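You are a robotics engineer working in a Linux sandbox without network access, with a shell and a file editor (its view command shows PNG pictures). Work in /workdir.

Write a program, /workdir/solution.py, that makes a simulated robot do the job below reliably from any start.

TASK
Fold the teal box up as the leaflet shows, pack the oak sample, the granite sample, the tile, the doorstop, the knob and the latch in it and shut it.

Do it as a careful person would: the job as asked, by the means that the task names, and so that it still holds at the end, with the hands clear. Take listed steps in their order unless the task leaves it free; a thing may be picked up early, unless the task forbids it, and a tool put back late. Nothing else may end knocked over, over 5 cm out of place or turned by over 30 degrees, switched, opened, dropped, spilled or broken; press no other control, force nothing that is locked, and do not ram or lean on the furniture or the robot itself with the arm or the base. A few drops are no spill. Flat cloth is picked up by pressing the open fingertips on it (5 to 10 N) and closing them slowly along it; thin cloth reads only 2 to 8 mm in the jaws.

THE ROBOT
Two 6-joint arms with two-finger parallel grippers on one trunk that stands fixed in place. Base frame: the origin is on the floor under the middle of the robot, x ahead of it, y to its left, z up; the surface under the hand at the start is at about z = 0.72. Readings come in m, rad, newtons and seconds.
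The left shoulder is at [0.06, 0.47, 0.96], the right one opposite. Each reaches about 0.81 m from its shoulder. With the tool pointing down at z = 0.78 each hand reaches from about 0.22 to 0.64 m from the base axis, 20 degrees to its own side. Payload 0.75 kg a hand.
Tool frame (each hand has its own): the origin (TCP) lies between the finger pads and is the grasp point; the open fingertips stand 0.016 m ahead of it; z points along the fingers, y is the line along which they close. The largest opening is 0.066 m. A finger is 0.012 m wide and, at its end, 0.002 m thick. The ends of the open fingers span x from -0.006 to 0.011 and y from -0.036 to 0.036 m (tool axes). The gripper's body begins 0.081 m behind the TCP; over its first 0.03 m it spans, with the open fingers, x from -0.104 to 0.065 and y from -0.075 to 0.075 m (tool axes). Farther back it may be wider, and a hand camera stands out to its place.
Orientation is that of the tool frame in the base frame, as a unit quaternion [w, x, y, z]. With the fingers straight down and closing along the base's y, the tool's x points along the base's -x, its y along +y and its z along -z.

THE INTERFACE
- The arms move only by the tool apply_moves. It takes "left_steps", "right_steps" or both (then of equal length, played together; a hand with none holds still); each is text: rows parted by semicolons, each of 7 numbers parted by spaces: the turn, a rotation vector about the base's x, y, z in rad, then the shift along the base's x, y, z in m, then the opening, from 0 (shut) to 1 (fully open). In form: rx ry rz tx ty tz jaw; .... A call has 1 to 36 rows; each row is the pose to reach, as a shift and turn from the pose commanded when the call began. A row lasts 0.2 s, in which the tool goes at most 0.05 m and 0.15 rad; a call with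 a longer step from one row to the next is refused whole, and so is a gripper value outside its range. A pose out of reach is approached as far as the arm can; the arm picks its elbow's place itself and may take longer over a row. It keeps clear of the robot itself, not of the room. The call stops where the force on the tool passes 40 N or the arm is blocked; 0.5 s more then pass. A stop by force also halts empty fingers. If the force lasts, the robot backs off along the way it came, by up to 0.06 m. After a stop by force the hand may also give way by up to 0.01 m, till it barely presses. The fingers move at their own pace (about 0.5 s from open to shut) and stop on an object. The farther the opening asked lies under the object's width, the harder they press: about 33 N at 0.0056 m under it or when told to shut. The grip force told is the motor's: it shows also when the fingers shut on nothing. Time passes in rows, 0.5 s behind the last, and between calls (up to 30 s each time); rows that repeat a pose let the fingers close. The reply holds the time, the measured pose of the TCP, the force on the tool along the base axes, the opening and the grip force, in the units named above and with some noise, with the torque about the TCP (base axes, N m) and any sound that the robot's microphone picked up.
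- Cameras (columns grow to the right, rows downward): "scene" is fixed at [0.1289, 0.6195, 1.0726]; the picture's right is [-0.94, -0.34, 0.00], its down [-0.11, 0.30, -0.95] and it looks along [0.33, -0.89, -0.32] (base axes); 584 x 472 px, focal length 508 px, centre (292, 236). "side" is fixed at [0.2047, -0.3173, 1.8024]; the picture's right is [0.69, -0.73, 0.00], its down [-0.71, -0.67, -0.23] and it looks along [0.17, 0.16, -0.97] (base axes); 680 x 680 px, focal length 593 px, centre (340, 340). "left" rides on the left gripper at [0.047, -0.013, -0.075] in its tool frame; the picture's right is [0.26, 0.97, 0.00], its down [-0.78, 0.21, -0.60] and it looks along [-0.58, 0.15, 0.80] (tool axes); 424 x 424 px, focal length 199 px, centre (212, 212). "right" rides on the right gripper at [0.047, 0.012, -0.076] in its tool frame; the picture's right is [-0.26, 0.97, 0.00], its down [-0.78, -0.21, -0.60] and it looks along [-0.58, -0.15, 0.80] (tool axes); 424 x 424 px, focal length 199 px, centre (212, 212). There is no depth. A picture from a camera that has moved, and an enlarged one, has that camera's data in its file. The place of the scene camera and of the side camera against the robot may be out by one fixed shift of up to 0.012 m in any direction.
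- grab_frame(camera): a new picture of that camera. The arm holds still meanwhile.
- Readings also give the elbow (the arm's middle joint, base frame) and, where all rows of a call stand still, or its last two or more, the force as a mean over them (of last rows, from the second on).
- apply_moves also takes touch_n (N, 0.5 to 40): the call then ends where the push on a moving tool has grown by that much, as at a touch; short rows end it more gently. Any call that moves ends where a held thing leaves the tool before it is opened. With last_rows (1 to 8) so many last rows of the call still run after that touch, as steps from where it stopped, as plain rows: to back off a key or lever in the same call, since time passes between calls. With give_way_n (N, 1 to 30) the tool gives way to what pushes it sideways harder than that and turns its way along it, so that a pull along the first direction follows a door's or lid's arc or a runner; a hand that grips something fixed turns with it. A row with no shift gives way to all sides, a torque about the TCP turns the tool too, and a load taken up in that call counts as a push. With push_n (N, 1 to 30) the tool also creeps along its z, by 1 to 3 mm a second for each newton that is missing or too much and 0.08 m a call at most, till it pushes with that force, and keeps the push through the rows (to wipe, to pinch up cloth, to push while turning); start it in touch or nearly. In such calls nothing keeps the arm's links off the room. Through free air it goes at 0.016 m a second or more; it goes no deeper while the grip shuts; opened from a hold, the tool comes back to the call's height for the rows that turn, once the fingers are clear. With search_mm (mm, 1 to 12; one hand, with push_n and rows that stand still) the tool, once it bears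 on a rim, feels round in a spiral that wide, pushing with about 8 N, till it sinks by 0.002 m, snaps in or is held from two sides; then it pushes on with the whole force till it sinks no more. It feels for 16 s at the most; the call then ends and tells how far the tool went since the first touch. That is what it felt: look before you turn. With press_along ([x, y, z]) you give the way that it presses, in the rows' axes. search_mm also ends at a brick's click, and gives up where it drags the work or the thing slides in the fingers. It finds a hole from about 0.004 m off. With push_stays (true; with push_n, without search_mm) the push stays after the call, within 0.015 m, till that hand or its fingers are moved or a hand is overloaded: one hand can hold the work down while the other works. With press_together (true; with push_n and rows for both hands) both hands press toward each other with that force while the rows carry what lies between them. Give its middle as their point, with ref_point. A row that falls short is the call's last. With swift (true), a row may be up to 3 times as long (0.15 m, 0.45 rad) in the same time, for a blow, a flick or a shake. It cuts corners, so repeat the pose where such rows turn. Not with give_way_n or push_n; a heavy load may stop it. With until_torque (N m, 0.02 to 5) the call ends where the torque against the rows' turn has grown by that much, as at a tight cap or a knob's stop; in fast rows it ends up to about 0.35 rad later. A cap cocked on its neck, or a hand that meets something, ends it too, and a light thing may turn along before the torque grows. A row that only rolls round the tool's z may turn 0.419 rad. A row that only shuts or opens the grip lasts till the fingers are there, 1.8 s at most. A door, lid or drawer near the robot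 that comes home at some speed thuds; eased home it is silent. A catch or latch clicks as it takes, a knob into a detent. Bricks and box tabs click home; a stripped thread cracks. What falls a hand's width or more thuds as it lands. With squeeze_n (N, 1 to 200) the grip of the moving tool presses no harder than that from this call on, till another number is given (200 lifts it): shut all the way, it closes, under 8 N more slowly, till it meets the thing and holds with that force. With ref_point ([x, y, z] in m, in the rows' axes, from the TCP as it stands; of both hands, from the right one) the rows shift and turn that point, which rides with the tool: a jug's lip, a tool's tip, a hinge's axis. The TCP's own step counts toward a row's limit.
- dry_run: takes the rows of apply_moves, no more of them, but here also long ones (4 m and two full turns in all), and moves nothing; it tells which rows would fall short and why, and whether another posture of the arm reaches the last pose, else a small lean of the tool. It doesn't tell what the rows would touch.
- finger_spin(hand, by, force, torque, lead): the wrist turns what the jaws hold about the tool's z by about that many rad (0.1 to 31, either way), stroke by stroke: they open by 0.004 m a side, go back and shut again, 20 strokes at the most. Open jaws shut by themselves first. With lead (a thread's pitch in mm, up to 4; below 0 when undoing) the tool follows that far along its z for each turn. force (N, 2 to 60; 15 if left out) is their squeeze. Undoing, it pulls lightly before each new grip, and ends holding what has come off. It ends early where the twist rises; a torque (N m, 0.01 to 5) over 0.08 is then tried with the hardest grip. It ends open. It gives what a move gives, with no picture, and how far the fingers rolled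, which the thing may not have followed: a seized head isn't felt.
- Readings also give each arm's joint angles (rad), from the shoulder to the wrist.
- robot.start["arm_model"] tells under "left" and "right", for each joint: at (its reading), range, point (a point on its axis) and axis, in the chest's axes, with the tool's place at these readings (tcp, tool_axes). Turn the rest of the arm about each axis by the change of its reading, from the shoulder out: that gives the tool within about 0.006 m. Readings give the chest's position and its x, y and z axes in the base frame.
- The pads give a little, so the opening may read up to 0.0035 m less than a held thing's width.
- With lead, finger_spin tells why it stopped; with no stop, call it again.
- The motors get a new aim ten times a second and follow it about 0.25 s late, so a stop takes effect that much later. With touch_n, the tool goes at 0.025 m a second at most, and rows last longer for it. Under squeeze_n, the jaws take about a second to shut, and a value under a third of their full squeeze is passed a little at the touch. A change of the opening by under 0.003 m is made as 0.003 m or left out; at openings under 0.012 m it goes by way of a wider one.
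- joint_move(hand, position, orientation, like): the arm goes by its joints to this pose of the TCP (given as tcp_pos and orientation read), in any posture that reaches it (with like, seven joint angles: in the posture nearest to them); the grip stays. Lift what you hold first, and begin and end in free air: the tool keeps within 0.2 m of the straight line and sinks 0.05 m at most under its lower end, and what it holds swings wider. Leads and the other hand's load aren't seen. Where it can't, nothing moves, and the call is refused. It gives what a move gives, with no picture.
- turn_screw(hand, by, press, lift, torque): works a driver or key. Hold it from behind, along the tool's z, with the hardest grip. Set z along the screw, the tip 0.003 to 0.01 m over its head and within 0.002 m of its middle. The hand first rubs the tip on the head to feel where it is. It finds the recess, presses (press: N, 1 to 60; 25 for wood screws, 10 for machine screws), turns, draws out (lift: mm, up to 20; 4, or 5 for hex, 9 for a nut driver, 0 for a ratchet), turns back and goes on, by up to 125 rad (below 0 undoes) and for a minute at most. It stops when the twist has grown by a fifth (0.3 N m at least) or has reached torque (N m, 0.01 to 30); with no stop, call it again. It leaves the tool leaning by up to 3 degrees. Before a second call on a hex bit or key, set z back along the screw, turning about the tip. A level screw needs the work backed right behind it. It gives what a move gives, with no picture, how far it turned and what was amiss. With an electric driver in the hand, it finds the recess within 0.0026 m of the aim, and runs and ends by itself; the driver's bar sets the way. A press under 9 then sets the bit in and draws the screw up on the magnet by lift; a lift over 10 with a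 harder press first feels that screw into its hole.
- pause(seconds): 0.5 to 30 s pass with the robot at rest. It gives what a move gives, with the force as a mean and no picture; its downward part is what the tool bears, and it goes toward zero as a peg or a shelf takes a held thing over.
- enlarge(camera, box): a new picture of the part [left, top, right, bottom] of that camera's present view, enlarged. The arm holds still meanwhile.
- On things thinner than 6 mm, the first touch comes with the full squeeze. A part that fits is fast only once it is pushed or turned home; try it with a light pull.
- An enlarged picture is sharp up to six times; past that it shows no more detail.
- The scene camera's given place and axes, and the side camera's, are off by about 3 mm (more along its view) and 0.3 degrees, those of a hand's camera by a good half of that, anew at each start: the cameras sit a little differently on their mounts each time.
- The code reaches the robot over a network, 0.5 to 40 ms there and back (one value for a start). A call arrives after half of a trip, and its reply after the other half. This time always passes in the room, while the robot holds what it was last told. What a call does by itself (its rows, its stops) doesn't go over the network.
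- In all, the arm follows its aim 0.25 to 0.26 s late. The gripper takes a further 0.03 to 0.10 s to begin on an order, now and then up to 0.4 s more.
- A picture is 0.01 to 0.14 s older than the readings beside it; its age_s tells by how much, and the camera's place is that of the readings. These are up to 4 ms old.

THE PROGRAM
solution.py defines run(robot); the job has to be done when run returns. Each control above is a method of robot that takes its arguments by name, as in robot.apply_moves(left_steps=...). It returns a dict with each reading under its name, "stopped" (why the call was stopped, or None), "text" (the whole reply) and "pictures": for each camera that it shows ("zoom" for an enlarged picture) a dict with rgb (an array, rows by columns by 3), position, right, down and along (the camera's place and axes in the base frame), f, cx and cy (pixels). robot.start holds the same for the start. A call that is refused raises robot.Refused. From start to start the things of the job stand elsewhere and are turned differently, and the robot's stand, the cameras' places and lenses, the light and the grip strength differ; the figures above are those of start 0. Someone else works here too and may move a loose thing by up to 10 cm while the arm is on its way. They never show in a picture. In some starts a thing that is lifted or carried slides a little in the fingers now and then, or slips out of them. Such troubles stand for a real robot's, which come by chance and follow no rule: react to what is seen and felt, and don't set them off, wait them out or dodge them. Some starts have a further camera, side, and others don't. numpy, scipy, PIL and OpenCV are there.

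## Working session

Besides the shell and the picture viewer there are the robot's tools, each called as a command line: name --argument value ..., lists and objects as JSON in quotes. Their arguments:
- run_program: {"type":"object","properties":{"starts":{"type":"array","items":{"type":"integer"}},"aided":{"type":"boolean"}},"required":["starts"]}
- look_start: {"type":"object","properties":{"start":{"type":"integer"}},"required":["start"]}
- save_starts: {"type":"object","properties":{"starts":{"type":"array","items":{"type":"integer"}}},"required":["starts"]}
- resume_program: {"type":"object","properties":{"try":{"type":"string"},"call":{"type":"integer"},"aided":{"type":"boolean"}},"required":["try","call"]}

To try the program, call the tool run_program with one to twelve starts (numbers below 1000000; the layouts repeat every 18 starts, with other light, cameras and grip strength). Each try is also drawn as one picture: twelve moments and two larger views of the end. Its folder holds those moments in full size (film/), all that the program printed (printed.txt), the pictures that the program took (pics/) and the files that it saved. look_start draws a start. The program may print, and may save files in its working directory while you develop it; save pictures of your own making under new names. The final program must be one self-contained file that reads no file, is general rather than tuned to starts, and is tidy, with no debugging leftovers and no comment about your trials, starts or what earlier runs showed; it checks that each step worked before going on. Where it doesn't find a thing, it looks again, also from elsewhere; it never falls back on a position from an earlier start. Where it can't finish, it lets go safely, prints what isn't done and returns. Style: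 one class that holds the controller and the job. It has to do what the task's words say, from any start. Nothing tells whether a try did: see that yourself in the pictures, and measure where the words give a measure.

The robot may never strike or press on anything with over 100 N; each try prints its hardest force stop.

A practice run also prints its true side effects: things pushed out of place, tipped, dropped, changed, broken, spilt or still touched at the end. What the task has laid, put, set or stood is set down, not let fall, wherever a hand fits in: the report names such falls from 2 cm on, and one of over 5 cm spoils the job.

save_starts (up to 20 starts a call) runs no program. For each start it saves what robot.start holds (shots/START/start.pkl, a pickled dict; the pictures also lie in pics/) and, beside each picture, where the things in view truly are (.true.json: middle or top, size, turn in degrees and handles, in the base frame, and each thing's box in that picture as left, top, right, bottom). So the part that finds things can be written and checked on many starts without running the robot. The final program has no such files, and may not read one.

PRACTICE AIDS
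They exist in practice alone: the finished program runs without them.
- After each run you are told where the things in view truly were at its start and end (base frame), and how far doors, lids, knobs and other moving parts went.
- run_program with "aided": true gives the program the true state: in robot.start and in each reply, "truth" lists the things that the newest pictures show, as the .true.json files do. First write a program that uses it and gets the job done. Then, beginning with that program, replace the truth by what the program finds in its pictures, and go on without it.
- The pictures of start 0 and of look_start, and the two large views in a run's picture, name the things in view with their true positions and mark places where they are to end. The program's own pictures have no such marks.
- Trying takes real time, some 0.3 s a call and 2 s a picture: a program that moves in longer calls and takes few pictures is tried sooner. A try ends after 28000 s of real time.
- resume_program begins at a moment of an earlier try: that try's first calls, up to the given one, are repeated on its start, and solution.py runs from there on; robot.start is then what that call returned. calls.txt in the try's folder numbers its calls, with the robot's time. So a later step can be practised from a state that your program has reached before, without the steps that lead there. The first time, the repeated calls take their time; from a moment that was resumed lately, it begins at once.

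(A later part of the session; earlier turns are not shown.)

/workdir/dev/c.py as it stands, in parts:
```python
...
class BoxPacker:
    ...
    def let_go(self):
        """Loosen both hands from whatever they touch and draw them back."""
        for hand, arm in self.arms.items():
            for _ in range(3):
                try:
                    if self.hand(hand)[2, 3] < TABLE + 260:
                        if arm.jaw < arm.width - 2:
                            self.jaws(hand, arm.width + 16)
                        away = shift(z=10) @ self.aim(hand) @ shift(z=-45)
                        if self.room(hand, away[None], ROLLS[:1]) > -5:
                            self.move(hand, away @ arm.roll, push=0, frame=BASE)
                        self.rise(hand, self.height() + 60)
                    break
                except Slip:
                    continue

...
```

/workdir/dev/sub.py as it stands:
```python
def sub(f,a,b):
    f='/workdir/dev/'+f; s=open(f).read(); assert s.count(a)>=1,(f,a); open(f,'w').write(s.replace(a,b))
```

View /workdir/runs/085_start123/film.png

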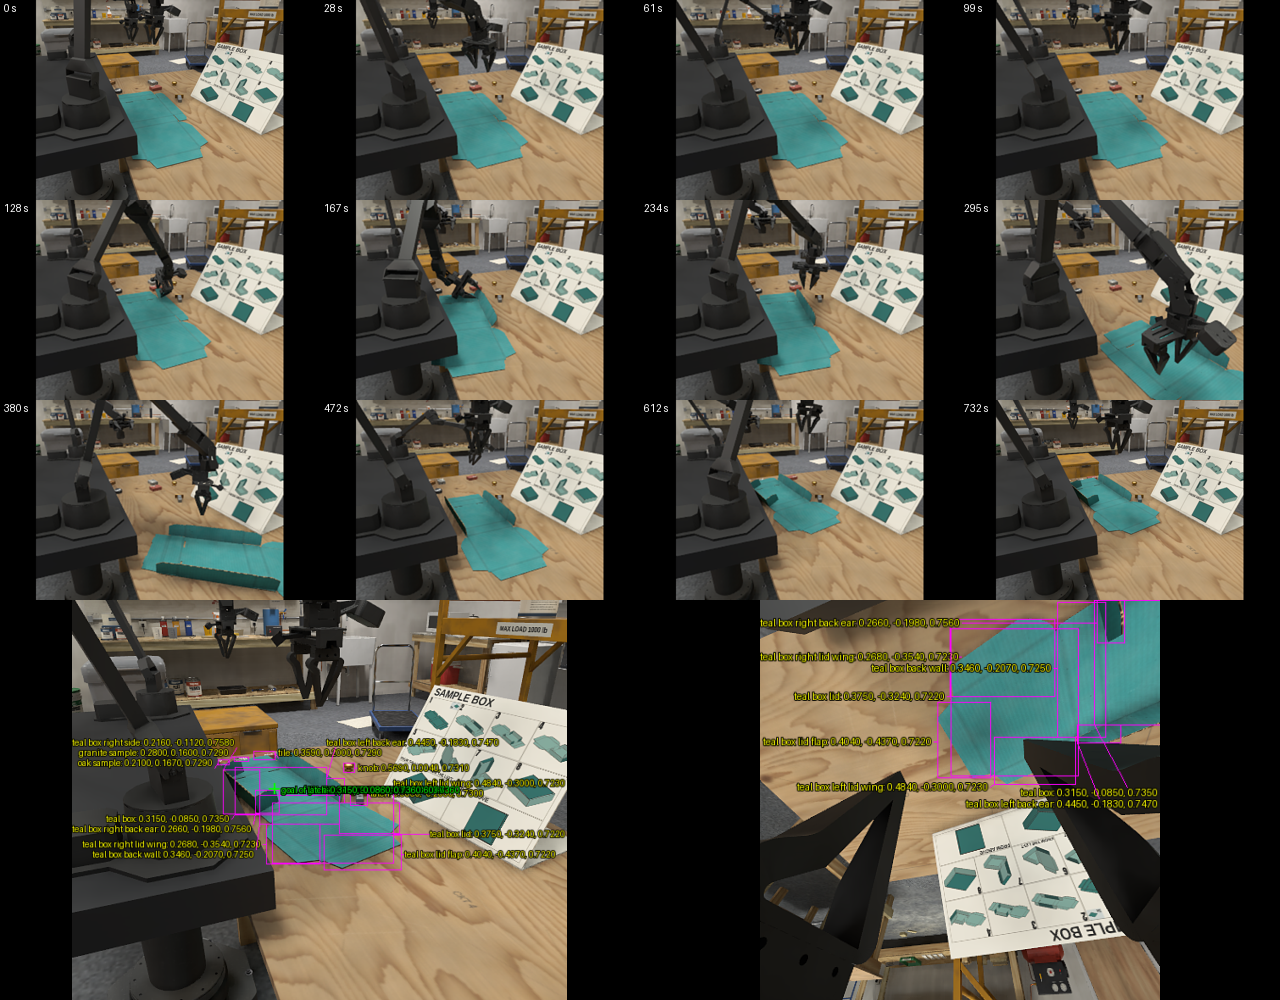

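```bash
cd /workdir/dev && ./fl 085_start123 "175 turn_ears" "301 stand" 230 | head -90; grep -n "out of reach" ../runs/085_start123/calls.txt | cut -c1-400 | head
```

```text
== 175 turn_ears fe-,be-
178 glance by[0.2 -0.1 -0.1] err[1.0 4.5 -0.2] 
179 r move w25.9 e[0 0 1] F[1 -1 2] box[-4 -2 0 0] 
180 r jaws 0 w1.9 e[0 0 -0] F[3 -1 7] box[-3 -2 -1 0] s+ 80
181 r move w1.9 e[0 0 -0] F[3 -2 7] box[-3 -2 -1 0] 
182 r move w1.9 e[0 1 0] F[-6 2 2] box[245 238 -56 0] 
183 r move w2.2 e[1 2 1] F[-1 -2 9] box[0 -5 1 0] s+ 78
184 r jaws 22 w22.1 e[1 2 -0] F[-4 -2 2] box[0 -5 1 0] 
185 r move w22.1 e[1 -1 5] F[-2 0 -3] box[0 -5 1 0] 
190 survey at[340 -302 1] by[0 -2 1] err[-0.4 3.2 -0.4] agree[0.98 0.98] 
194 spot granite sample by[-0.5 -1.2 -0.4] err[2.0 -1.4 0.8]
197 l move w65.9 e[1 0 -1] F[6 -6 -4] box[0 -3 0 0] 
201 l move w65.9 e[0 0 2] F[-6 4 2] box[0 -3 0 0] 
202 l jaws 0 w41.6 e[0 1 1] F[-3 3 3] box[0 -3 0 0] 
203 l move w41.6 e[-1 3 -4] F[0 -1 -4] box[0 -3 0 0] 
209 l move w41.6 e[-1 2 -1] F[-3 3 -0] box[0 -3 0 0] 
210 l move w41.6 e[0 3 -0] F[-3 3 5] box[0 -3 0 0] 
211 l jaws 50 w50.5 e[1 3 -0] F[1 0 0] box[0 -3 0 0] 
212 l move w50.5 e[2 3 -1] F[0 0 -3] box[0 -3 0 0] 
217 spot tile by[-0.2 -1.3 -1.1] err[0.5 0.2 0.6]
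221 l move w65.9 e[0 0 1] F[6 -11 -3] box[0 -3 0 0] 
223 l move w65.9 e[0 -1 -0] F[6 -11 -3] box[0 -3 0 0] 
224 l jaws 0 w44.8 e[-1 0 1] F[2 -4 -1] box[0 -3 0 0] 
225 l move w44.8 e[-2 0 -2] F[0 -1 -4] box[0 -3 0 0] 
232 l move w44.8 e[2 0 0] F[8 -4 -4] box[0 -3 0 0] 
233 l move w44.8 e[1 0 1] F[-9 7 7] box[0 -3 0 0] 
234 l jaws 53 w53.7 e[1 -2 1] F[5 -3 -1] box[0 -3 0 0] 
235 l move w53.7 e[1 -2 5] F[0 0 -3] box[0 -3 0 0] 
240 glance by[0.5 -0.4 -0.0] err[0.1 2.9 -0.4] 
243 r move w25.9 e[1 0 2] F[6 2 -2] box[0 -3 0 0] 
244 r jaws 0 w1.9 e[1 -1 2] F[6 2 -1] box[1 -3 0 0] 
245 r move w1.9 e[1 -1 2] F[6 4 -0] box[1 -3 0 0] 
246 r move w1.9 e[-4 2 1] F[-7 -5 1] box[27 160 -8 0] 
247 r move w1.9 e[-2 3 1] F[-5 -5 4] box[-1 1 0 0] 
248 r jaws 22 w21.9 e[0 5 1] F[2 2 1] box[-1 2 0 0] 
249 r move w21.9 e[0 0 5] F[0 0 -4] box[-1 2 0 0] 
254 survey at[369 -136 -8] by[-1 4 0] err[-0.3 1.7 0.2] agree[0.98 0.98] 
258 l move w0.0 e[-1 0 0] F[6 -4 -5] box[0 -2 0 0] 
259 l move w0.0 e[3 -1 6] F[-7 5 13] box[2 -3 0 0] 
260 l move w0.0 e[4 -1 6] F[-4 2 19] box[2 -3 0 0] 
263 glance by[0.6 -1.7 -0.2] err[-0.6 1.9 0.0] 
266 r move w23.8 e[0 0 -0] F[-2 -7 1] box[1 -2 0 0] 
267 r jaws 0 w1.9 e[0 0 -1] F[-1 -8 1] box[1 -2 0 0] 
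268 r move w1.9 e[1 -1 1] F[3 4 -4] box[1 -2 0 0] front -2 fe- 157
269 r wait w1.9 e[0 -1 3] F[1 2 -4] box[1 -2 0 0] front -4 inner 2
270 r move w1.9 e[2 0 0] F[-1 -4 0] box[1 -1 0 0] front 0 inner 0 s- 88 fe- 90
271 r jaws 16 w15.9 e[-1 1 -0] F[-3 -6 1] box[1 -1 0 0] s- 82
272 r move w15.9 e[1 4 7] F[0 0 -4] box[1 -1 0 0] 
276 glance by[-0.6 0.4 0.1] err[-1.2 1.3 0.1] 
REACH ["right hand out of reach, approached as far as the arm can: row 5 (row 5: the arm would meet the robot's body; short by 0.007 m and 0.0 rad)"] {'left': '-0.64 0.94 1.32 -0.84 0.73 -1.47 want -0.64 0.94 1.32 -0.86 0.73 -1
REACH ["right hand out of reach, approached as far as the arm can: row 1 (row 1: the arm would meet the robot's body; short by 0.013 m and 0.017 rad)"] {'left': '-0.64 0.94 1.32 -0.84 0.73 -1.47 want -0.64 0.94 1.32 -0.86 0.73 
280 r move w24.0 e[1 3 5] F[-1 -2 1] box[1 -1 0 0] 
281 r jaws 0 w2.2 e[1 3 5] F[-2 -2 3] box[1 -1 0 0] be- 6
282 r move w2.4 e[4 2 6] F[-4 -11 3] box[1 1 -1 1] s- 88 be- 158
283 r wait w2.4 e[3 3 6] F[-4 -9 3] box[1 2 -1 1] 
REACH ['right hand out of reach, approached as far as the arm can: row 1 (row 1: joint 6 at its end (1 is at the shoulder); short by 0.005 m and 0.07 rad)'] {'left': '-0.64 0.94 1.32 -0.84 0.73 -1.47 want -0.64 0.94 1.32 -0.86 
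284 r move w2.4 e[0 0 0] F[-4 -9 3] box[1 2 -1 1] 
turn ears did not work: a pose was out of reach
285 l move w0.0 e[-2 2 1] F[6 -3 -3] box[3 9 1 1] s- 85
287 r move w1.9 e[1 14 9] F[0 1 -5] box[-25 36 12 17] s- 66 be- 146
301 survey at[316 -84 14] by[-53 54 22] err[0.6 0.2 0.2] agree[0.72 0.72 0.72 0.72 0.77 0.81 0.81 0.81 0.81 0.84 0.78 0.78 0.78 0.78 0.85] front 21/1 s- 64/66 be- 85/95 fe- 4/90 lid -1/2
175 turn_ears fe-,be- w1.9 >[340 -300 0] (190 err[0 3 -0]  a[0.98 0.98]) gran:l[2 -1 1] w41.6 tile:l[1 0 1] w44.8 w1.9 >[370 -140 -8] w1.9 w2.2 (301 err[1 0 0] front 21/1 be- 85/95 fe- 4/90 a[0.72 0.72 0.72 0.72 0.77 0.81 0.81 0.8
== 301 stand_side s-
```

```bash
cd /workdir/dev && cat l.py
```

```text
    # ------------------------------------------------------------ looking
    def state(self):
        return np.r_[self.place, [self.bends[name] for name in NAMES], self.arms['left'].errors, self.arms['right'].errors]

    def adopt(self, state):
        self.place, self.bends = state[PLACE], dict(zip(NAMES, np.clip(state[BENDS], -10, 102)))
        if self.bends['front'] > 75:  # the front wall stays upright only when it is rolled in
            self.bends.update(LOCKED, **{'front ear+': 90.0, 'front ear-': 90.0})

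    def view(self, hand, part=None):
        """A picture by a hand's camera, or an enlarged one of a part of its view."""
        reply = self.robot.grab_frame(camera=hand) if part is None else self.robot.enlarge(camera=hand, box=part)
        view = make_view(self.read(reply)['pictures'][hand if part is None else 'zoom'], hand, self.arms[hand].q)
        set_camera(view, self.arms[hand].errors)
        return view

    def close_up(self, hand):
        """An enlarged picture of the part of a hand's view that holds the box."""
        arm = self.arms[hand]
        lens = SimpleNamespace(hand=hand, q=arm.q, **arm.lens)
        set_camera(lens, arm.errors)
        pixels = project(lens, apply(self.box, rim_points(self.bends)))
        size = min(arm.fingers.shape)
        half = np.clip(np.ptp(pixels, axis=0).max() / 2 + 25, 40, size / 2)
        middle = np.clip((pixels.min(0) + pixels.max(0)) / 2, half, size - half)
        return self.view(hand, [int(value) for value in (*middle - half, *middle + half)])

    def point_at(self, hand, tips, target, across, rolls=ROLLS):
        """Hold an open hand at `tips`, pointing at a target; its jaws lie along the heading `across`."""
        along = (target - tips) / np.linalg.norm(target - tips)
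        side = np.cross(turn('z', across)[:3, 0], along)
        side /= np.linalg.norm(side)
        frame = shift(*tips)
        frame[:3, :3] = np.c_[side, np.cross(along, side), along]
        if self.room(hand, frame[None], rolls) < 3:
            return False
        distance, angle = gap(self.hand(hand), frame @ self.arms[hand].roll)
        if distance > 30 or angle > 6 or self.arms[hand].width < OPEN - 2:
            self.approach(hand, [frame], OPEN, BASE, rolls)
        return True

    def watch(self, aside=0.0):
        """Hold the left hand well away on its own side, looking at the box."""
        target = apply(self.box, vec(0, -220 if self.locked else -80, 20))
        for x, rolls in ((340 + aside, ROLLS[1:]), (380, ROLLS[1:]), (420, ROLLS)):
            if self.point_at('left', vec(x, max(self.place[1] + 430, 180), TABLE + 310), target, 0, rolls):
                return
        self.park('left')

    def overlook(self, hand, target, aside=0.0):
        """Hold a hand high over a point of the table, or as near there as it gets."""
        out = target[:2] + (aside - 30, 0) - SHOULDER[hand][:2]
        across = self.place[2] + (105 if hand == 'right' else 75)  # the cameras sit 15 degrees askew
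        for reach in (460, 420, 380, 340):
            tips = SHOULDER[hand][:2] + out * min(1, reach / np.linalg.norm(out))
            if self.point_at(hand, vec(max(tips[0], 270), tips[1], TABLE + 330), vec(*target[:2], TABLE), across):
                return

    def survey(self, expected=None):
        """Look at the box with both hands, from elsewhere too if need be; the bends named may have changed so."""
        loose = expected or {}
        for aside, enough in ((0, 0.85), (90, 0.83), (-60, 0.76)):
            for hand in HANDS:
                self.rise(hand, max(self.height(), self.height(**loose)) + 45)
            self.watch(aside)
            self.overlook('right', apply(self.box, vec(0, -50, 0)), aside)
            found = make_out([self.view('right'), self.view('left') if aside else self.close_up('left')], self.state(), loose)
            if found.agreement > enough:
                return self.adopt(found.state)
        raise Stuck('the box is not to be made out')

    def place_from(self, hand):
        """The box's place as one hand sees it from afar."""
        return match([self.close_up(hand)], self.state(), ('lid',), (24, 24, 6)).state[PLACE]

    def check_box(self, hand, held=0.0):
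        """The state as one hand sees it from just over the work, past a thing of radius `held` that it holds."""
        view, guess, tips = self.view(hand), self.state(), self.hand(hand)[:3, 3]
        size = 1.3 * held * view.f / np.linalg.norm(tips - view.camera[:3, 3])
        cv2.circle(view.shows, project(view, tips).astype(int), int(size), 0, -1)
        spread = spreads((1.5, 1.5, 0.4), [name != 'floor' for name in NAMES], np.zeros(12))
        state = fit([view], guess, guess, spread, (8, 5, 3, 2, 2))[0]
        (fine, _), (rough, count) = (agreement([view], state_frames(state), slack) for slack in (3, 15))
        if max(fine, rough) < (0.65 if count > 15 else 0.25):
            self.doubt(hand, 'box')
        return state

    def doubt(self, hand, name):
        """Call for a new look at everything; where that has led the hand back to the same view, the view is a poor one."""
        tips = self.hand(hand)[:3, 3]
        if all(np.linalg.norm(tips - spot) > 12 for spot in self.doubts):
            self.doubts.append(tips)
            raise Slip('the %s is not where it was' % name)

    def glance(self, hand):
        self.adopt(self.check_box(hand))

    def spot(self, hand, name):
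        """Find a thing again in one hand's view; its turn is given nearest to the one known."""
        known, view = self.things[name], prepare(self.view(hand), self.arms[hand].fingers)
        found = find_things([view], [name], self.table, known[:2] - 62, known[:2] + 62)
        if name not in found:
            self.doubt(hand, name)
        place, kind = found.get(name, known), KINDS[name]
        while abs(place[2] - known[2]) > 90:
            place[:2] += 2 * kind.hold * turn('z', place[2])[:2, 0]
            place[2] -= np.copysign(180, place[2] - known[2])
        if kind.round:
            place[2] = known[2]
        self.things[name] = place
        return place

    def calibrate(self, hand):
        """Learn an arm's errors from pictures of the flat blank, taken in many postures."""
        arm, views = self.arms[hand], []
        side = 1 if hand == 'left' else -1
        outline = apply(self.box, rim_points(self.bends))
        for i, (x, y, height, lean_x, lean_y) in enumerate(CALIBRATION_SPOTS):
            tips = vec(x, side * y, TABLE + height)
            ahead = tips + height * vec(lean_x, -side * lean_y, -1)
            target = outline[np.linalg.norm(outline - ahead, axis=1).argmin()].copy()
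            target[2] = min(target[2], tips[2] - 0.7 * np.linalg.norm((target - tips)[:2]))
            if self.point_at(hand, tips, target, 90 * (i % 2), ROLLS[i // 2 % 2:][:1]) \
                    or self.point_at(hand, tips, target, 90 * (i % 2)):
                views.append(self.view(hand))
        grey = usual_grey(views)
        arm.lens, arm.fingers = dict(mount=views[0].mount, f=views[0].f, centre=views[0].centre), finger_mask(grey)
        return [prepare(view, arm.fingers) for view in views], mount_shift(views[0], grey)

    def get_ready(self):
        """Find the blank, learn the arms' errors on it, and find the leaflet, the table and the things."""
        self.park('left')
        self.find_blank()
        prior = np.r_[self.place, np.zeros(len(self.state()) - 3)]
        spread, views = spreads((50, 50, 20), 0, UNKNOWN_ARM), []
        for hand in ('right', 'left'):
            more, (mount, misfit) = self.calibrate(hand)
            self.park(hand)
            if misfit < 0.7 and np.abs(mount).max() < 12:
                prior[ERRORS[hand]][6:9], spread[ERRORS[hand]][6:9] = mount, 0.6
            views += more
            state, offsets = fit(views, self.state(), prior, spread, (40, 30, 20, 12, 8, 5, 3, 2, 2))
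            self.place = state[PLACE]
            for name, arm in self.arms.items():
                arm.errors = state[ERRORS[name]]
                arm.offset = arm.errors[:6]
            if agreement(more, state_frames(state))[0] < 0.85:
                raise Stuck('the %s hand does not make out the blank' % hand)
        self.leaflet = on_table(find_leaflet([view for view in views if view.hand == 'right'])[0])
        self.look_for_things(views)

    def find_blank(self):
        for y in (-250, -50, -450):
            self.point_at('right', vec(340, min(y, -150), TABLE + 340), vec(400, y, TABLE), 90)
            view = self.view('right')
            self.place = search_place([view], self.bends, vec(400, y + 50, 0), (200, 300, 80), (25, 25, 8))
            state = fit([view], self.state(), self.state(), spreads((100, 100, 30), 0, UNKNOWN_ARM), (25, 15, 8, 5, 3))[0]
            share, count = agreement([view], state_frames(state))
            if share > 0.85 and count > 80:
                self.place, self.arms['right'].errors = state[PLACE], state[ERRORS['right']]
                return
        raise Stuck('the blank is not to be seen')

    def look_for_things(self, earlier=()):
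        """Look the tray and the table over, and again from elsewhere, till every thing has been found."""
        x, y, _ = self.place
        views, tray = [], [(('right', x - 40, y), ('right', x + 60, y))] * int(self.locked)
        for spots in (*tray, *SEARCH_SPOTS):
            for hand, *target in spots:
                self.park(HANDS[hand == 'left'])
                self.overlook(hand, vec(*target))
                views.append(prepare(self.view(hand), self.arms[hand].fingers))
            if earlier:
                self.table = table_map([*earlier, *views])
            found = find_things([*earlier, *views], LOOKS, self.table, vec(150, min(y - 130, -450)), vec(800, 520))
            if len(found) == len(KINDS):
                break
        for name, place in found.items():
            self.note_place(name, place)
        missing = [name for name in KINDS if name not in found and name not in self.packed]
        if missing:
            raise Stuck('not to be seen: ' + ', '.join(missing))
```

```bash
cd /workdir/dev && grep "REACH" ../runs/085_start123/full.txt | cut -c1-700; ls ../runs/085_start123/ | head -30; cat st.py; sed -n 1,120p g.py
```

```text
   REACH ["right hand out of reach, approached as far as the arm can: row 5 (row 5: the arm would meet the robot's body; short by 0.007 m and 0.0 rad)"] {'left': '-0.64 0.94 1.32 -0.84 0.73 -1.47 want -0.64 0.94 1.32 -0.86 0.73 -1.47', 'right': '0.93 0.23 2.43 -0.32 0.44 -0.36 want 0.93 0.25 2.42 -0.34 0.41 -0.33'}
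   REACH ["right hand out of reach, approached as far as the arm can: row 1 (row 1: the arm would meet the robot's body; short by 0.013 m and 0.017 rad)"] {'left': '-0.64 0.94 1.32 -0.84 0.73 -1.47 want -0.64 0.94 1.32 -0.86 0.73 -1.47', 'right': '0.93 0.24 2.42 -0.33 0.43 -0.35 want 0.93 0.25 2.42 -0.34 0.41 -0.33'}
   REACH ['right hand out of reach, approached as far as the arm can: row 1 (row 1: joint 6 at its end (1 is at the shoulder); short by 0.005 m and 0.07 rad)'] {'left': '-0.64 0.94 1.32 -0.84 0.73 -1.47 want -0.64 0.94 1.32 -0.86 0.73 -1.47', 'right': '1.00 0.41 2.08 -0.25 0.66 -3.06 want 0.82 0.37 2.17 -0.10 0.58 -2.17'}
calls.txt
film
film.png
full.txt
log.pkl
pics
printed.txt
solution.py
state_102.txt
state_140.txt
state_158.txt
state_175.txt
state_301.txt
state_45.txt
state_67.txt
state_86.txt
steps.txt
"""st.py: load a saved state of a run into a BoxPacker without a robot"""
import pickle,base64,zlib,glob,sys,numpy as np
exec(compile(''.join(open('/workdir/dev/'+f).read() for f in 'g.py v.py w.py i.py c.py l.py j.py p.py s.py'.split()),'all','exec'))
np.set_printoptions(precision=1,suppress=True,linewidth=200)
def state(run,n):
    b=BoxPacker.__new__(BoxPacker); b.__dict__.update(pickle.loads(zlib.decompress(base64.b64decode(open(glob.glob('/workdir/runs/%s*'%run)[0]+'/state_%d.txt'%n).read())))); return b
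"""Folds the teal mailer box as its leaflet shows, packs the six things in it and shuts it.

A model of the card blank is fitted to the hand cameras' pictures after every step. The bends that it shows
decide what is done next, so that a step which has not worked is done again.
"""
import collections
import contextlib
import itertools
from types import SimpleNamespace

import cv2
import numpy as np
from scipy.spatial import cKDTree
from scipy.spatial.transform import Rotation

# Lengths are in mm and angles in degrees; joint angles alone are in radians.
HANDS = ('left', 'right')
TABLE = 720.0
OPEN = 65.9
BASE = np.eye(4)
MOST_TRIES = 10


def vec(*values):
    return np.array(values, float)


def shift(x=0.0, y=0.0, z=0.0):
    frame = np.eye(4)
    frame[:3, 3] = x, y, z
    return frame


def spin(rotvec):
    frame = np.eye(4)
    frame[:3, :3] = Rotation.from_rotvec(rotvec).as_matrix()
    return frame


def turn(axis, degrees):
    """Turn about 'x', 'y' or 'z'; an array of angles gives an array of frames."""
    angle = np.radians(degrees)
    i, j = {'x': (1, 2), 'y': (2, 0), 'z': (0, 1)}[axis]
    frame = np.zeros(np.shape(angle) + (4, 4)) + np.eye(4)
    frame[..., i, i] = frame[..., j, j] = np.cos(angle)
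    frame[..., j, i] = np.sin(angle)
    frame[..., i, j] = -np.sin(angle)
    return frame


def inverse(frame):
    return np.linalg.inv(frame)


def apply(frame, points):
    origin = frame[..., None, :3, 3] if np.ndim(points) > 1 else frame[..., :3, 3]
    return points @ np.swapaxes(frame[..., :3, :3], -1, -2) + origin


def turn_between(a, b):
    return Rotation.from_matrix(b[:3, :3] @ a[:3, :3].T).as_rotvec()


def gap(a, b):
    """Distance and angle between two frames."""
    return np.linalg.norm(b[:3, 3] - a[:3, 3]), np.degrees(np.linalg.norm(turn_between(a, b)))


def blend(a, b, share):
    frame = spin(share * turn_between(a, b)) @ a
    frame[:3, 3] = a[:3, 3] + share * (b[:3, 3] - a[:3, 3])
    return frame


def sweep(first, last, step=10.0):
    return np.linspace(first, last, int(np.ceil(abs(last - first) / step)) + 1)


def grid_of(*ranges):
    return np.array(list(itertools.product(*ranges)), float)


def on_table(pose):
    """Frame of a place (x, y, yaw) on the table, or of an array of them."""
    pose = np.asarray(pose, float)
    frame = turn('z', pose[..., 2])
    frame[..., :2, 3] = pose[..., :2]
    frame[..., 2, 3] = TABLE
    return frame


# ---------------------------------------------------------------- the arms
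# A hand's frame has the tool's axes and lies midway between the fingertips.
SHOULDER = {'left': vec(60, 470, 960), 'right': vec(60, -470, 960)}
JOINT_SIGN = {'left': vec(-1, 1, 1, -1, 1, -1), 'right': np.ones(6)}
JOINT_AXES = 'zyyzyz'
LINKS = ((0, 0, 0), (59.5, 0, 300), (0, 0, 300), (0, 0, 0), (0, 0, 0), (0, 0, 199.8))
JOINT_LOW = vec(-3.05, -1.81, 0.35, -3.05, -1.83, -3.05)
JOINT_HIGH = vec(3.05, 1.22, 3.10, 3.05, 2.19, 3.05)
JOINT_STIFFNESS = vec(150, 300, 230, 25, 170, 15) * 1000  # N mm per rad
TIPS = shift(2, 0, 15)
DOWN = turn('y', 180)
ROLLS = (np.eye(4), turn('z', 180))
HAND_HULL = np.array(
    [(x, y, -65) for x in (-28, 28) for y in (-45, 45)]
    + [(x, y, z) for x in (-66, 63) for y in (-75, 75) for z in (-96, -126)]
    + [(-110, y, z) for y in (-30, 30) for z in (-100, -160)]
    + [(x, y, z) for x in (-35, 35) for y in (-35, 35) for z in (-155, -185, -215)], float)
OPEN_HULL = np.r_[HAND_HULL, [(0, side * (38 + 0.36 * back), -back) for side in (-1, 1) for back in (25, 45, 65, 85)]]
PLATE_FRONT, PLATE_TOP = 180.0, 833.0
NEAREST_LEAFLET = 540.0  # the hands keep short of this till the leaflet has been seen


def hand_gap(frames, width, points):
    """For each hand frame, how far the nearest of these points stays from the hand and from what its jaws close on."""
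    x, y, z = np.moveaxis(apply(inverse(frames), points), -1, 0)
    y, back = np.abs(y), -z
    finger = np.maximum.reduce([np.abs(x) - 7 - 0.31 * back, y - width / 2 - 2 - 0.36 * back, z, back - 96])
    rail = np.maximum.reduce([np.abs(x) - 65, y - 75, 96 - back, back - 128])
    wrist = np.maximum.reduce([np.abs(x + 25) - 85, y - 35, 96 - back, back - 240])
```

```bash
cd /workdir/dev && grep -c REACH ../runs/07[5-9]*/full.txt ../runs/08*/full.txt | grep -v ":0"; grep -h REACH ../runs/07[7-9]*/full.txt ../runs/08*/full.txt | cut -c1-220
```

```text
../runs/075_start40/full.txt:1
../runs/075_start48/full.txt:4
../runs/075_start51/full.txt:3
../runs/075_start53/full.txt:1
../runs/077_start64/full.txt:1
../runs/077_start68/full.txt:1
../runs/079_start87/full.txt:2
../runs/081_start91/full.txt:1
../runs/081_start96/full.txt:2
../runs/084_start105/full.txt:4
../runs/085_start109/full.txt:2
../runs/085_start112/full.txt:1
../runs/085_start123/full.txt:3
   REACH ["left hand out of reach, approached as far as the arm can: row 12 (row 12: the arm can't take that pose from this posture; short by 0.02 m and 0.07 rad)"] {'left': '-0.91 0.96 0.87 -1.35 0.00 -2.09 want -0.71 0
   REACH ["right hand out of reach, approached as far as the arm can: row 1 (row 1: the arm can't take that pose from this posture; short by 0.0 m and 0.052 rad)"] {'left': '-0.31 -0.29 2.30 -1.24 0.91 -1.28 want -0.31 -
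   REACH ["right hand out of reach, approached as far as the arm can: row 5 (row 5: the arm would meet the robot's body; short by 0.009 m and 0.0 rad)"] {'left': '-0.55 1.06 1.04 2.40 -0.99 1.72 want -0.55 1.07 1.05 2.40
   REACH ["right hand out of reach, approached as far as the arm can: row 1 (row 1: the arm would meet the robot's body; short by 0.008 m and 0.017 rad)"] {'left': '0.55 -0.09 2.19 -1.02 1.68 -0.85 want 0.54 -0.07 2.17 -
   REACH ["right hand out of reach, approached as far as the arm can: row 1 (row 1: the arm would meet the robot's body; short by 0.005 m and 0.017 rad)"] {'left': '-1.04 1.12 0.91 -0.13 0.50 0.21 want -1.05 1.13 0.92 -0
   REACH ["left hand out of reach, approached as far as the arm can: row 1 (row 1: the arm would meet the robot's body; short by 0.008 m and 0.017 rad)"] {'left': '-0.79 0.44 2.32 -0.99 0.39 2.03 want -0.79 0.44 2.33 -1.
   REACH ["left hand out of reach, approached as far as the arm can: row 1 (row 1: the arm would meet the robot's body; short by 0.004 m and 0.017 rad)"] {'left': '-0.79 0.44 2.32 -0.99 0.38 2.04 want -0.79 0.44 2.33 -1.
   REACH ["right hand out of reach, approached as far as the arm can: row 5 (row 5: the arm would meet the robot's body; short by 0.008 m and 0.0 rad)"] {'left': '-1.00 1.12 0.93 -0.34 0.51 -2.60 want -1.00 1.12 0.94 -0.
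   REACH ["right hand out of reach, approached as far as the arm can: row 1 (row 1: the arm would meet the robot's body; short by 0.006 m and 0.017 rad)"] {'left': '-1.00 1.12 0.93 -0.34 0.51 -2.60 want -1.00 1.12 0.94 -
   REACH ["right hand out of reach, approached as far as the arm can: row 1 (row 1: the arm would meet the robot's body; short by 0.003 m and 0.0 rad)"] {'left': '-1.00 1.12 0.93 -0.34 0.51 -2.60 want -1.00 1.12 0.94 -0.
   REACH ["right hand out of reach, approached as far as the arm can: row 1 (row 1: the arm would meet the robot's body; short by 0.006 m and 0.017 rad)"] {'left': '0.57 -0.02 2.10 -0.97 1.76 -0.85 want 0.57 -0.02 2.10 -
   REACH ["right hand out of reach, approached as far as the arm can: row 1 (row 1: the arm would meet the robot's body; short by 0.006 m and 0.017 rad)"] {'left': '-0.33 -0.10 2.19 -1.34 1.07 -1.16 want -0.32 -0.11 2.18
   REACH ["right hand out of reach, approached as far as the arm can: row 1 (row 1: the arm would meet the robot's body; short by 0.004 m and 0.017 rad)"] {'left': '-0.33 -0.10 2.19 -1.34 1.07 -1.16 want -0.32 -0.11 2.18
   REACH ["right hand out of reach, approached as far as the arm can: row 1 (row 1: the arm would meet the robot's body; short by 0.006 m and 0.017 rad)"] {'left': '-0.88 1.18 0.79 -0.56 0.75 -2.04 want -0.87 1.21 0.76 -
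   REACH ["right hand out of reach, approached as far as the arm can: row 5 (row 5: the arm would meet the robot's body; short by 0.007 m and 0.0 rad)"] {'left': '-0.64 0.94 1.32 -0.84 0.73 -1.47 want -0.64 0.94 1.32 -0.
   REACH ["right hand out of reach, approached as far as the arm can: row 1 (row 1: the arm would meet the robot's body; short by 0.013 m and 0.017 rad)"] {'left': '-0.64 0.94 1.32 -0.84 0.73 -1.47 want -0.64 0.94 1.32 -
   REACH ['right hand out of reach, approached as far as the arm can: row 1 (row 1: joint 6 at its end (1 is at the shoulder); short by 0.005 m and 0.07 rad)'] {'left': '-0.64 0.94 1.32 -0.84 0.73 -1.47 want -0.64 0.94 1
```

```bash
cd /workdir/dev && cat p.py; cut -c1-250 ../runs/085_start118/steps.txt | sed -n 8,40p
```

```text
    # ------------------------------------------------------------ packing
    def thing_places(self):
        """Places of all the things, packed or not, in the base frame."""
        return {**self.things, **{name: self.from_box(spot) for name, spot in self.packed.items()}}

    def from_box(self, spots):
        spots = np.asarray(spots, float)
        return np.concatenate([apply(self.box, spots * (1, 1, 0))[..., :2], spots[..., 2:] + self.place[2]], -1)

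    def note_place(self, name, place):
        """Keep a thing's place: in the box's frame if it lies packed, else in the base frame."""
        spot = vec(*apply(inverse(self.box), vec(*place[:2], TABLE))[:2], place[2] - self.place[2])
        self.things.pop(name, None)
        self.packed.pop(name, None)
        if self.locked and stowed(name, spot):
            self.packed[name] = spot
        else:
            self.things[name] = place

    def lying(self, place):
        """Frame of a thing that lies on the table, or on the tray's floor."""
        return on_table(place) @ shift(z=CARD * self.in_tray(place))

    def obstacles(self, but):
        """Points along the edges of the box and round the tops of the other things."""
        rim = rim_points(self.bends, 6)
        walls = rim[(rim[:, 2] > 20) & (rim[:, 2] < 60)]
        points = [apply(self.box, np.r_[rim, walls * (1, 1, 0.65), walls * (1, 1, 0.3)])]
        for name, place in self.thing_places().items():
            if name != but:
                kind = KINDS[name]
                points += [apply(on_table(place), along_outline(kind.outline * size, 6, kind.height)) for size in (1, 0.4)]
        return np.concatenate(points)

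    @staticmethod
    def hover(grips):
        """From where the hand's camera has in view what is to be gripped."""
        frames = grips @ shift(z=-HOVER / 2)
        frames[..., 2, 3] = grips[..., 2, 3] + HOVER
        return frames

    def usable(self, hand, grips, width, points):
        """Margins of grips that are come to from above."""
        rooms = self.room(hand, np.stack([shift(z=HOVER) @ grips, self.hover(grips), grips], 1), ROLLS[:1])
        for i in np.flatnonzero(rooms > 0):
            rooms[i] = min(rooms[i], 2 * hand_gap(grips[i], width, points) + 6)
        return rooms

    def plan_move(self, name, goals, costs=0.0):
        """The best hand and grip to take a thing to one of these places, where it has to lie free."""
        kind, points = KINDS[name], self.obstacles(name)
        local = np.abs(apply(inverse(on_table(goals)), points)[..., :2])
        apart = np.linalg.norm(local, axis=-1) - kind.radius if kind.round else (local - kind.outline.max(0)).max(-1)
        free = apart.min(1) > 3
        if not free.any():
            return None
        goals, costs = goals[free], (costs - np.minimum(apart.min(1), 12))[free]
        best, plan = -np.inf, None
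        tight = self.in_tray(self.things[name]) or self.attempt > 4  # by its ends, a block barely goes between the fingers
        for hand, roll, (about, width, skews) in itertools.product(HANDS, ROLLS, kind.grips[:4 if tight else 2]):
            grips = [shift(kind.hold, 0, 7.5 + lean / 20 if kind.domed else 11.5) @ turn('z', about) @ shift(-depth)
                     @ turn('y', lean) @ DOWN @ shift(z=6) @ roll for lean, depth in zip(LEANS, DEPTHS)]
            askew = shift(kind.hold) @ turn('z', skews) @ shift(-kind.hold)
            starts = self.lying(self.things[name]) @ askew
            takes = np.array([self.usable(hand, starts @ grip, min(width + 24, OPEN), points) for grip in grips])
            takes = np.where(takes > 4, np.minimum(takes, 16), -np.inf) - LEANS[:, None] / 3 \
                - (not kind.round) * np.abs(skews) / 2 - 14 * (about % 180 > 0)
            if takes.max() + 16 - costs.min() <= best:
                continue
            puts = np.array([self.usable(hand, on_table(goals) @ shift(z=CARD) @ grip, width + 6, points) for grip in grips])
            puts = np.where(puts > 4, np.minimum(puts, 16), -np.inf) - costs
            tilts = np.abs(LEANS[:, None] - LEANS)
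            scores = takes.max(1)[:, None] + puts.max(1) - np.where(tilts > 20, np.inf, tilts / 2)
            if scores.max() > best:
                best, (i, j) = scores.max(), np.unravel_index(scores.argmax(), scores.shape)
                k = takes[i].argmax()
                plan = SimpleNamespace(name=name, hand=hand, width=width, skew=skews[k], take=askew[k] @ grips[i],
                                       put=grips[j], goal=goals[puts[j].argmax()], score=best, means=self.lift_over)
        return plan

    def plan_packing(self, name):
        """A move to one of the thing's own slots, or, where that keeps failing, to any free spot of the tray."""
        slots, yaws = KINDS[name].slots, range(0, 360, 30) if KINDS[name].round else (90, -90)
        plan = self.plan_move(name, self.from_box([(x, y, yaw) for x, y in slots for yaw in yaws]))
        if plan is None and self.attempt > 2:
            spots = grid_of(range(-60, 61, 12), range(-72, 61, 12), (0, 90, 180, -90))
            spots = spots[stowed(name, spots)]
            plan = self.plan_move(name, self.from_box(spots), cKDTree(slots).query(spots[:, :2])[0] / 3)
        return plan

    def plan_fetch(self, name, route=None):
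        """A move to a free spot of the table, clear of a route of the box, where the left hand can take the thing upright."""
        spots = grid_of(range(280, 561, 40), range(80, 401, 40), range(0, 360, 45))
        far = np.linalg.norm(spots[:, :2] - SHOULDER['left'][:2], axis=1)
        good = (within(self.table, spots) > 45) & (far < 540) & (self.clearance(on_table(spots)[:, :3, 3]) > 80)
        good &= self.gaps_to(self.place[None] if route is None else route, spots[:, :2]).min(0) > KINDS[name].radius + 25
        costs = far / 50 - np.minimum(within(self.table, spots), 140) / 10
        return self.plan_move(name, spots[good], costs[good]) if good.any() else None

    def plan_drag(self, name):
        """A way to draw a flat-topped thing along the table, to where it lies freer or nearer to a hand."""
        kind, place, points = KINDS[name], self.things[name], self.obstacles(name)
        hand = min(HANDS, key=lambda hand: np.linalg.norm(place[:2] - SHOULDER[hand][:2]))
        lengths = np.arange(0, 141, 10)[:, None]
        ways = place + lengths[..., None] * turn('z', np.arange(0, 360, 15))[:, :3, 0]
        gaps = np.minimum.reduce([cKDTree(points[points[:, 2] < TABLE + 35, :2]).query(ways[..., :2])[0],
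                                  within(self.table, ways), self.clearance(on_table(ways)[..., :3, 3])]) - kind.radius
        far = np.maximum(np.linalg.norm(ways[..., :2] - SHOULDER[hand][:2], axis=-1) - 530, 0)
        clear = np.minimum.accumulate(gaps) > min(gaps[0, 0], 4) - 1
        merits = np.where(clear, np.minimum(gaps, 35) - far / 3 - lengths / 12, -np.inf)
        goal = ways.reshape(-1, 3)[merits.argmax()]
        headings, leans = grid_of(range(0, 360, 15), LEANS).T
        tips = np.concatenate([shift(kind.hold, 0, kind.height) @ turn('z', headings) @ turn('y', leans) @ DOWN @ turn('z', roll)
                               for roll in (90, -90)])
        rooms = np.minimum(*(self.usable(hand, on_table(end) @ tips, 0, points) for end in (place, goal)))
        scores = np.where(rooms > 4, np.minimum(rooms, 16) - np.tile(leans, 2) / 3, -np.inf)
        if kind.round or self.in_tray(place) or merits.max() < merits[0, 0] + 3 or np.isinf(scores.max()):
            return None
        return SimpleNamespace(name=name, hand=hand, take=tips[scores.argmax()], goal=goal, score=scores.max(), means=self.drag)

    def clear_way(self, route):
        """Set aside the things that lie on a route of the box."""
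        for name in sorted(self.things, key=lambda name: -self.things[name][1]):
            for _ in range(3):
                in_way = self.gaps_to(route, self.things[name][None, :2]).min() < KINDS[name].radius + 9
                if plan := in_way and self.plan_fetch(name, route):
                    self.move_thing(plan)

    def move_thing(self, plan):
        """Look at a thing from just over it and bring it to the plan's goal; if it lies elsewhere now, it needs another plan."""
        hand, planned = plan.hand, self.things[plan.name]
        self.park(HANDS[hand == 'left'])
        take = self.lying(planned) @ plan.take
        self.approach(hand, [self.hover(take), take], OPEN, BASE, ROLLS[:1])
        self.handling = True
        place = self.spot(hand, plan.name)
        take = self.lying(place) @ plan.take
        if np.abs((place - planned) * (1, 1, 0.7)).max() < 12 and self.room(hand, take[None], ROLLS[:1]) > 0:
            plan.means(plan, take)
        self.handling = False

    def drag(self, plan, take):
        hand, put = plan.hand, self.lying(plan.goal) @ plan.take
        self.jaws(hand, 0)
        self.move(hand, shift(z=12) @ take, settle=True, frame=BASE)
        self.move(hand, take, step=6, push=6, frame=BASE)
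        self.move(hand, put, step=8, frame=BASE)
        self.things[plan.name] = plan.goal
        self.move(hand, shift(z=40) @ put, step=15, push=0, frame=BASE)

    def lift_over(self, plan, take):
        name, hand, arm = plan.name, plan.hand, self.arms[plan.hand]
        up, put = shift(z=HOVER), self.lying(plan.goal) @ plan.put
        arm.jaw = min(plan.width + 22 + abs(plan.skew) / 2, OPEN)
        self.move(hand, shift(z=30) @ take, settle=True, frame=BASE)
        if KINDS[name].domed:  # only its foot can be held, with the fingertips on the table
            self.move(hand, shift(z=7) @ take, step=15, settle=True, frame=BASE)
            self.move(hand, take, push=4, frame=BASE)
        else:
            self.move(hand, take, step=15, settle=True, frame=BASE)
        self.grip(hand, 12, plan.width + 8, squeeze=KINDS[name].squeeze)
        try:
            self.move(hand, up @ take, step=7, push=0, frame=BASE)
            self.carry(hand, put)
            if self.in_tray(plan.goal):
                self.check_box(hand, KINDS[name].radius)
            self.move(hand, shift(z=25) @ put, step=15, settle=True, frame=BASE)
            self.move(hand, put, step=8, push=3, frame=BASE)
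            if arm.width < 10:
                raise Slip('the %s has slipped out' % name)
        except Slip:
            if arm.width > 10:
                self.put_back(hand, take)
            raise
        self.jaws(hand, arm.width + 9)
        self.note_place(name, plan.goal)
        self.move(hand, up @ put, step=20, push=0, frame=BASE)

    def carry(self, hand, grip):
        """Carry a thing just high enough to pass the walls, however it swings."""
        self.approach(hand, [shift(z=HOVER) @ grip, grip], 0, BASE, ROLLS[:1], height=92)

    def put_back(self, hand, take):
        self.carry(hand, take)
        self.move(hand, take, step=12, push=3, frame=BASE)

    def pack(self):
        """Pack one thing; where none can be, bring the tray or a thing to where it can."""
        def best(planner):
            return max(filter(None, map(planner, self.things)), key=lambda plan: plan.score, default=None)

        slots = [facing(shift(x, y, CARD) @ turn('z', 90), 70, 8) @ turn('z', 90) for x in (-48, 48) for y in (-54, 50)]
        plan = best(self.plan_packing)
        if plan is None or plan.score < 32:
            self.make_room([('left', [shift(z=HOVER) @ slot, slot]) for slot in slots], clearing=plan is None)
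            plan = best(self.plan_packing) or best(self.plan_fetch) or best(self.plan_drag)
        if plan is None:  # the box may stand in the way
            self.make_room([], clearing=False, berth=70.0 + 40 * (self.attempt % 4))
            plan = best(self.plan_packing) or best(self.plan_fetch) or best(self.plan_drag)
        if plan is None:
            raise Slip('no hand can take the ' + ' or the '.join(self.things))
        self.move_thing(plan)
194 turn_ears fe-,be- w1.8 >[420 -220 0] (213 err[-8 10 1]  a[0.98 0.98]) w1.8 w1.8 (249 err[-8 9 1]  a[0.99 0.99]) | fe- 90 be- 91
turn ears did not work: the box is not where it was
249 turn_ears fe+,be+ w1.8 >[370 -260 0] (266 err[-8 8 1]  a[0.98 0.98]) w1.8 (296 err[-8 9 0]  a[0.99 0.99]) | fe+ 87
296 turn_ears be+ w1.8 (319 err[-8 8 1]  a[0.99 0.99]) | be+ 91
319 start_front  w1.8 (335 err[-8 8 0]  a[0.99 0.99]) | fe- 80 front 25
335 raise_front  w1.8 >[330 -320 0] (351 err[-6 8 0]  a[0.99 0.99]) w2.6 w2.2 (371 err[-6 8 1] front 49/26 rim -10/20 a[0.95 0.95]) | rim 20
371 curl_rim  w1.8 (387 err[-6 5 1]  a[0.92 0.92]) | front 21 rim 62
roll in did not work: stopped in row 2 (left hand): the force on the tool passed its limit at 44 N (the readings are from after the stop); the commanded pose is now the measured one
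387 roll_in  w1.8 >[290 -140 0] (403 err[-9 7 0]  a[0.89 0.89 0.89]) (430 err[-6 2 0] fe- 82/94 rim 75/62 a[0.94 0.96]) | fe- 94 front 48 fe+ 92 s+ 83
430 roll_in  w8.4 w8.4 <click, click> (470 err[-6 4 1]  a[0.99 0.96]) | fe- 90 s- 89 front 90 rim 80 inner 99 s+ 89
470 start_back  w8.4 (486 err[-9 5 1]  a[0.92 0.92 0.93]) | back 16
486 pack  door:r[-13 6] w42.4 | 
507 pack  w2.0 >[310 -60 8] (524 err[-11 6 0]  a[0.96 0.96]) tile:l[-12 5 -0] w41.4 | back 12 lid -3
550 pack  knob:l[-11 7] w29.2 | 
573 pack  gran:l[-20 4 0] | 
pack did not work: stopped in row 9 (left hand): the held thing left the tool; the commanded pose is now the measured one
578 pack  gran:l[-17 6 0] w41.6 (602 err[-10 8 0]  a[0.99 0.99]) things gran[-6 10 1] latc[-3 11 1] oak [-8 10 2] knob[-7 9] door[-7 8] tile[-8 8 -0] | 
614 pack  gran:l[0 14 1] w41.6 | 
638 pack  oak :l[-9 5 2] w0.0 | 
650 pack  w2.8 >[330 -40 0] (669 err[-11 7 1]  a[0.99 0.99]) oak :l[-6 6 2] w41.0 | 
692 pack  latc:l[-4 9 1] w0.0 | 
704 pack  latc:l[-7 12 0] w19.2 | 
724 pack  latc:l[-6 8 1] w19.2 | 
744 pack  latc:l[-4 9 0] w19.2 (770 err[-11 10 1]  a[0.98 0.98]) | 
770 bend_wing w+ w2.8 >[340 -40 8] (784 err[-10 7 1]  a[0.98 0.98]) w4.4 (801 err[-9 8 0]  a[0.99 0.99]) | back 17 w+ 89 tuck -6
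801 bend_wing w- w3.6 (817 err[-9 8 1]  a[0.98 0.98]) | w- 90
817 bend_tuck  w1.8 (833 err[-12 7 1]  a[0.98 0.98]) | tuck 74
833 swing_lid  w2.8 >[340 -100 8] (851 err[-10 8 1]  a[0.98 0.98]) things knob[-7 10] tile[-8 10 2] latc[-8 7 2] gran[-8 7 0] door[-8 9] oak [-11 8 4] (877 err[-8 7 1] tuck 48/88 a[0.99 0.99]) | back 87 lid 92 tuck 88
The box is folded, packed and shut.
END calls 879 t 1648 cpu 161 {'oak ': '-52 39 12', 'gran': '-48 -43 12', 'tile': '46 40 12', 'door': '54 -61 14', 'knob': '49 -12 14', 'latc': '2 -34 13'} front 90 back 87 lid 92 tuck 88 w+ 89 w- 90
```

```bash
cd /workdir/dev && python3 - <<'E'
from sub import sub
sub('c.py','''        """Loosen both hands from whatever they touch and draw them back."""
        for hand, arm in self.arms.items():''','''        """Loosen both hands from whatever they touch and draw them back; one that holds the box down goes last."""
        for hand, arm in sorted(self.arms.items(), key=lambda item: -item[1].width):''')
sub('c.py','if arm.jaw < arm.width - 2:','if arm.jaw < 0.9 * arm.width - 0.7:')
E
./mk dev "" 085_start123 175; cat dv.py | head -70 | cut -c1-240
```

```text
import pickle,base64,zlib,time,traceback,builtins
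np.set_printoptions(precision=1, suppress=True, linewidth=200)
TN={'front wall':'front','wall top':'rim','inner wall':'inner','back wall':'back','lid':'lid','lid flap':'tuck'}
for a_,m_ in(('left','+'),('right','-')): TN.update({a_+' side':'side'+m_,a_+' front ear':'front ear'+m_,a_+' back ear':'back ear'+m_,a_+' lid wing':'wing'+m_})
def short(n): return n.replace('front e','fe').replace('back e','be').replace('ar','').replace('side','s').replace('wing','w')
def S(a,k=0): return ' '.join(('%.'+str(k)+'f')%x for x in np.ravel(a)).replace('-0 ','0 ')
FULL=open('full.txt','w')
def log(*a): builtins.print(*a,file=FULL,flush=True)
STEPS=open('steps.txt','w')
def step(*a): builtins.print(*a,file=STEPS,flush=True); log(*a)
def print(*a): builtins.print(NOW[0],*a); step(*a)
NOW=[0]
class Counting:
    def __init__(s,r,n): s.r=r; s.n=n; s.start=r.start; s.Refused=r.Refused
    def __getattr__(s,k):
        def f(**kw):
            out=getattr(s.r,k)(**kw); s.n+=1; return out
        return f
class Dev(BoxPacker):
    tb=None; rec=[]; stop_at=None; line=''
    def read(s,r):
        super().read(r)
        if s.tb is None: s.tb={}; s.shown={}; s.tbox=None; s.tt={}
        for t in r.get('truth',[]) or []:
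            t['t']=r.get('t')
            if 'now' in t: s.tb[TN[t['name'][9:]]]=t['now']
            elif t['name']=='teal box': s.tbox=t
            elif t['name'] in KINDS: s.tt[t['name']]=t
        for l in r.get('text','').split('\n'):
            if l.startswith('heard'): log('   !',l[:100]); s.line+=' <'+l[7:30]+'>'
        if r.get('stopped'): log('   STOP',r['stopped'])
        if 'out of reach' in r.get('text',''): log('   REACH',[l[:200] for l in r['text'].split('\n') if 'reach' in l],{h:S(a.q,2)+' want '+S(a.want,2) for h,a in s.arms.items()})
        s.t=r.get('t',0); s.F={h:r.get(h+'_force',(0,0,0)) for h in HANDS}
        return r
    def tplace(s): t=s.tbox; return vec(t['centre'][0]*1e3,t['centre'][1]*1e3,t['yaw']%360-180) if t else s.place
    def tthing(s,n): t=s.tt[n]; return vec(t['centre'][0]*1e3,t['centre'][1]*1e3,t.get('yaw',0))
    def changed(s):
        ch={short(n):v for n,v in s.tb.items() if abs(v-s.shown.get(n,0))>1.5}; s.shown.update({n:v for n,v in s.tb.items() if short(n) in ch})
        out=' '.join('%s %.0f'%x for x in ch.items())
        for n in s.packed:
            if n in s.tt and s.tt[n].get('t')==s.tbox.get('t'):
                p=apply(inverse(on_table(s.tplace())),vec(*s.tthing(n)[:2],0))[:2]
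                if np.linalg.norm(p-s.shown.get(n,0))>3: s.shown[n]=p; out+=' %s(%s)'%(n[:4],S(p))
        return out
    def wrong(s,k=4): return ' '.join('%s %.0f/%.0f'%(short(n),s.bends[n],v) for n,v in s.tb.items() if abs(v-s.bends[n])>k)
    def note(s,text,hand):
        a=s.arms[hand]; B=inverse(s.box); e=(B@s.hand(hand)-B@s.aim(hand))[:3,3]; d=B[:3,:3]@np.r_[(s.tplace()-s.place)[:2],0]
        log(f"    {s.robot.n} {hand[0]} {text} w{a.width:.1f} e[{S(e)}] F[{S(B[:3,:3]@s.F[hand])}] box[{S([d[0],d[1],s.tplace()[2]-s.place[2],s.tbox['tilt'] if s.tbox else 0])}]",s.changed())
    def move(s,hand,*a,**k):
        try: super().move(hand,*a,**k)
        finally: s.note('move',hand)
    def jaws(s,hand,width,*a,**k):
        if k.get('squeeze',99)<7: w=super().jaws(hand,width,*a,**k); s.note('jaws %d soft'%width,hand); return w
        w=super().jaws(hand,width,*a,**k); s.note('jaws %d'%width,hand)
        if width==0: s.line+=' w%.1f'%w
        return w
    def wait(s,t): super().wait(t); s.note('wait','right')
    def view(s,hand,part=None):
        v=super().view(hand,part); s.rec.append(dict(n=s.robot.n,hand=hand,q=v.q,zoom=part is not None,state=s.state(),tb=dict(s.tb),tplace=s.tplace(),tt={n:s.tthing(n) for n in s.tt},by=traceback.extract_stack()[-2].name)); return v
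    def glance(s,hand):
        p=s.place.copy()
        try: super().glance(hand)
        finally: log('   %d glance by[%s] err[%s]'%(s.robot.n,S(s.place-p,1),S(s.place-s.tplace(),1)),s.wrong(2.5))
    def spot(s,hand,name):
        p=s.things[name].copy(); r=super().spot(hand,name)
        e=r-s.tthing(name) if name in s.tt else r*0; e[2]=(e[2]+90)%180-90
        log('   %d spot %s by[%s] err[%s]'%(s.robot.n,name,S(r-p,1),S(e,1))); s.line+=' %s:%s[%s]'%(name[:4],hand[0],S(e[:2 if KINDS[name].round else 3])); return r
    def survey(s,expected=None):
```

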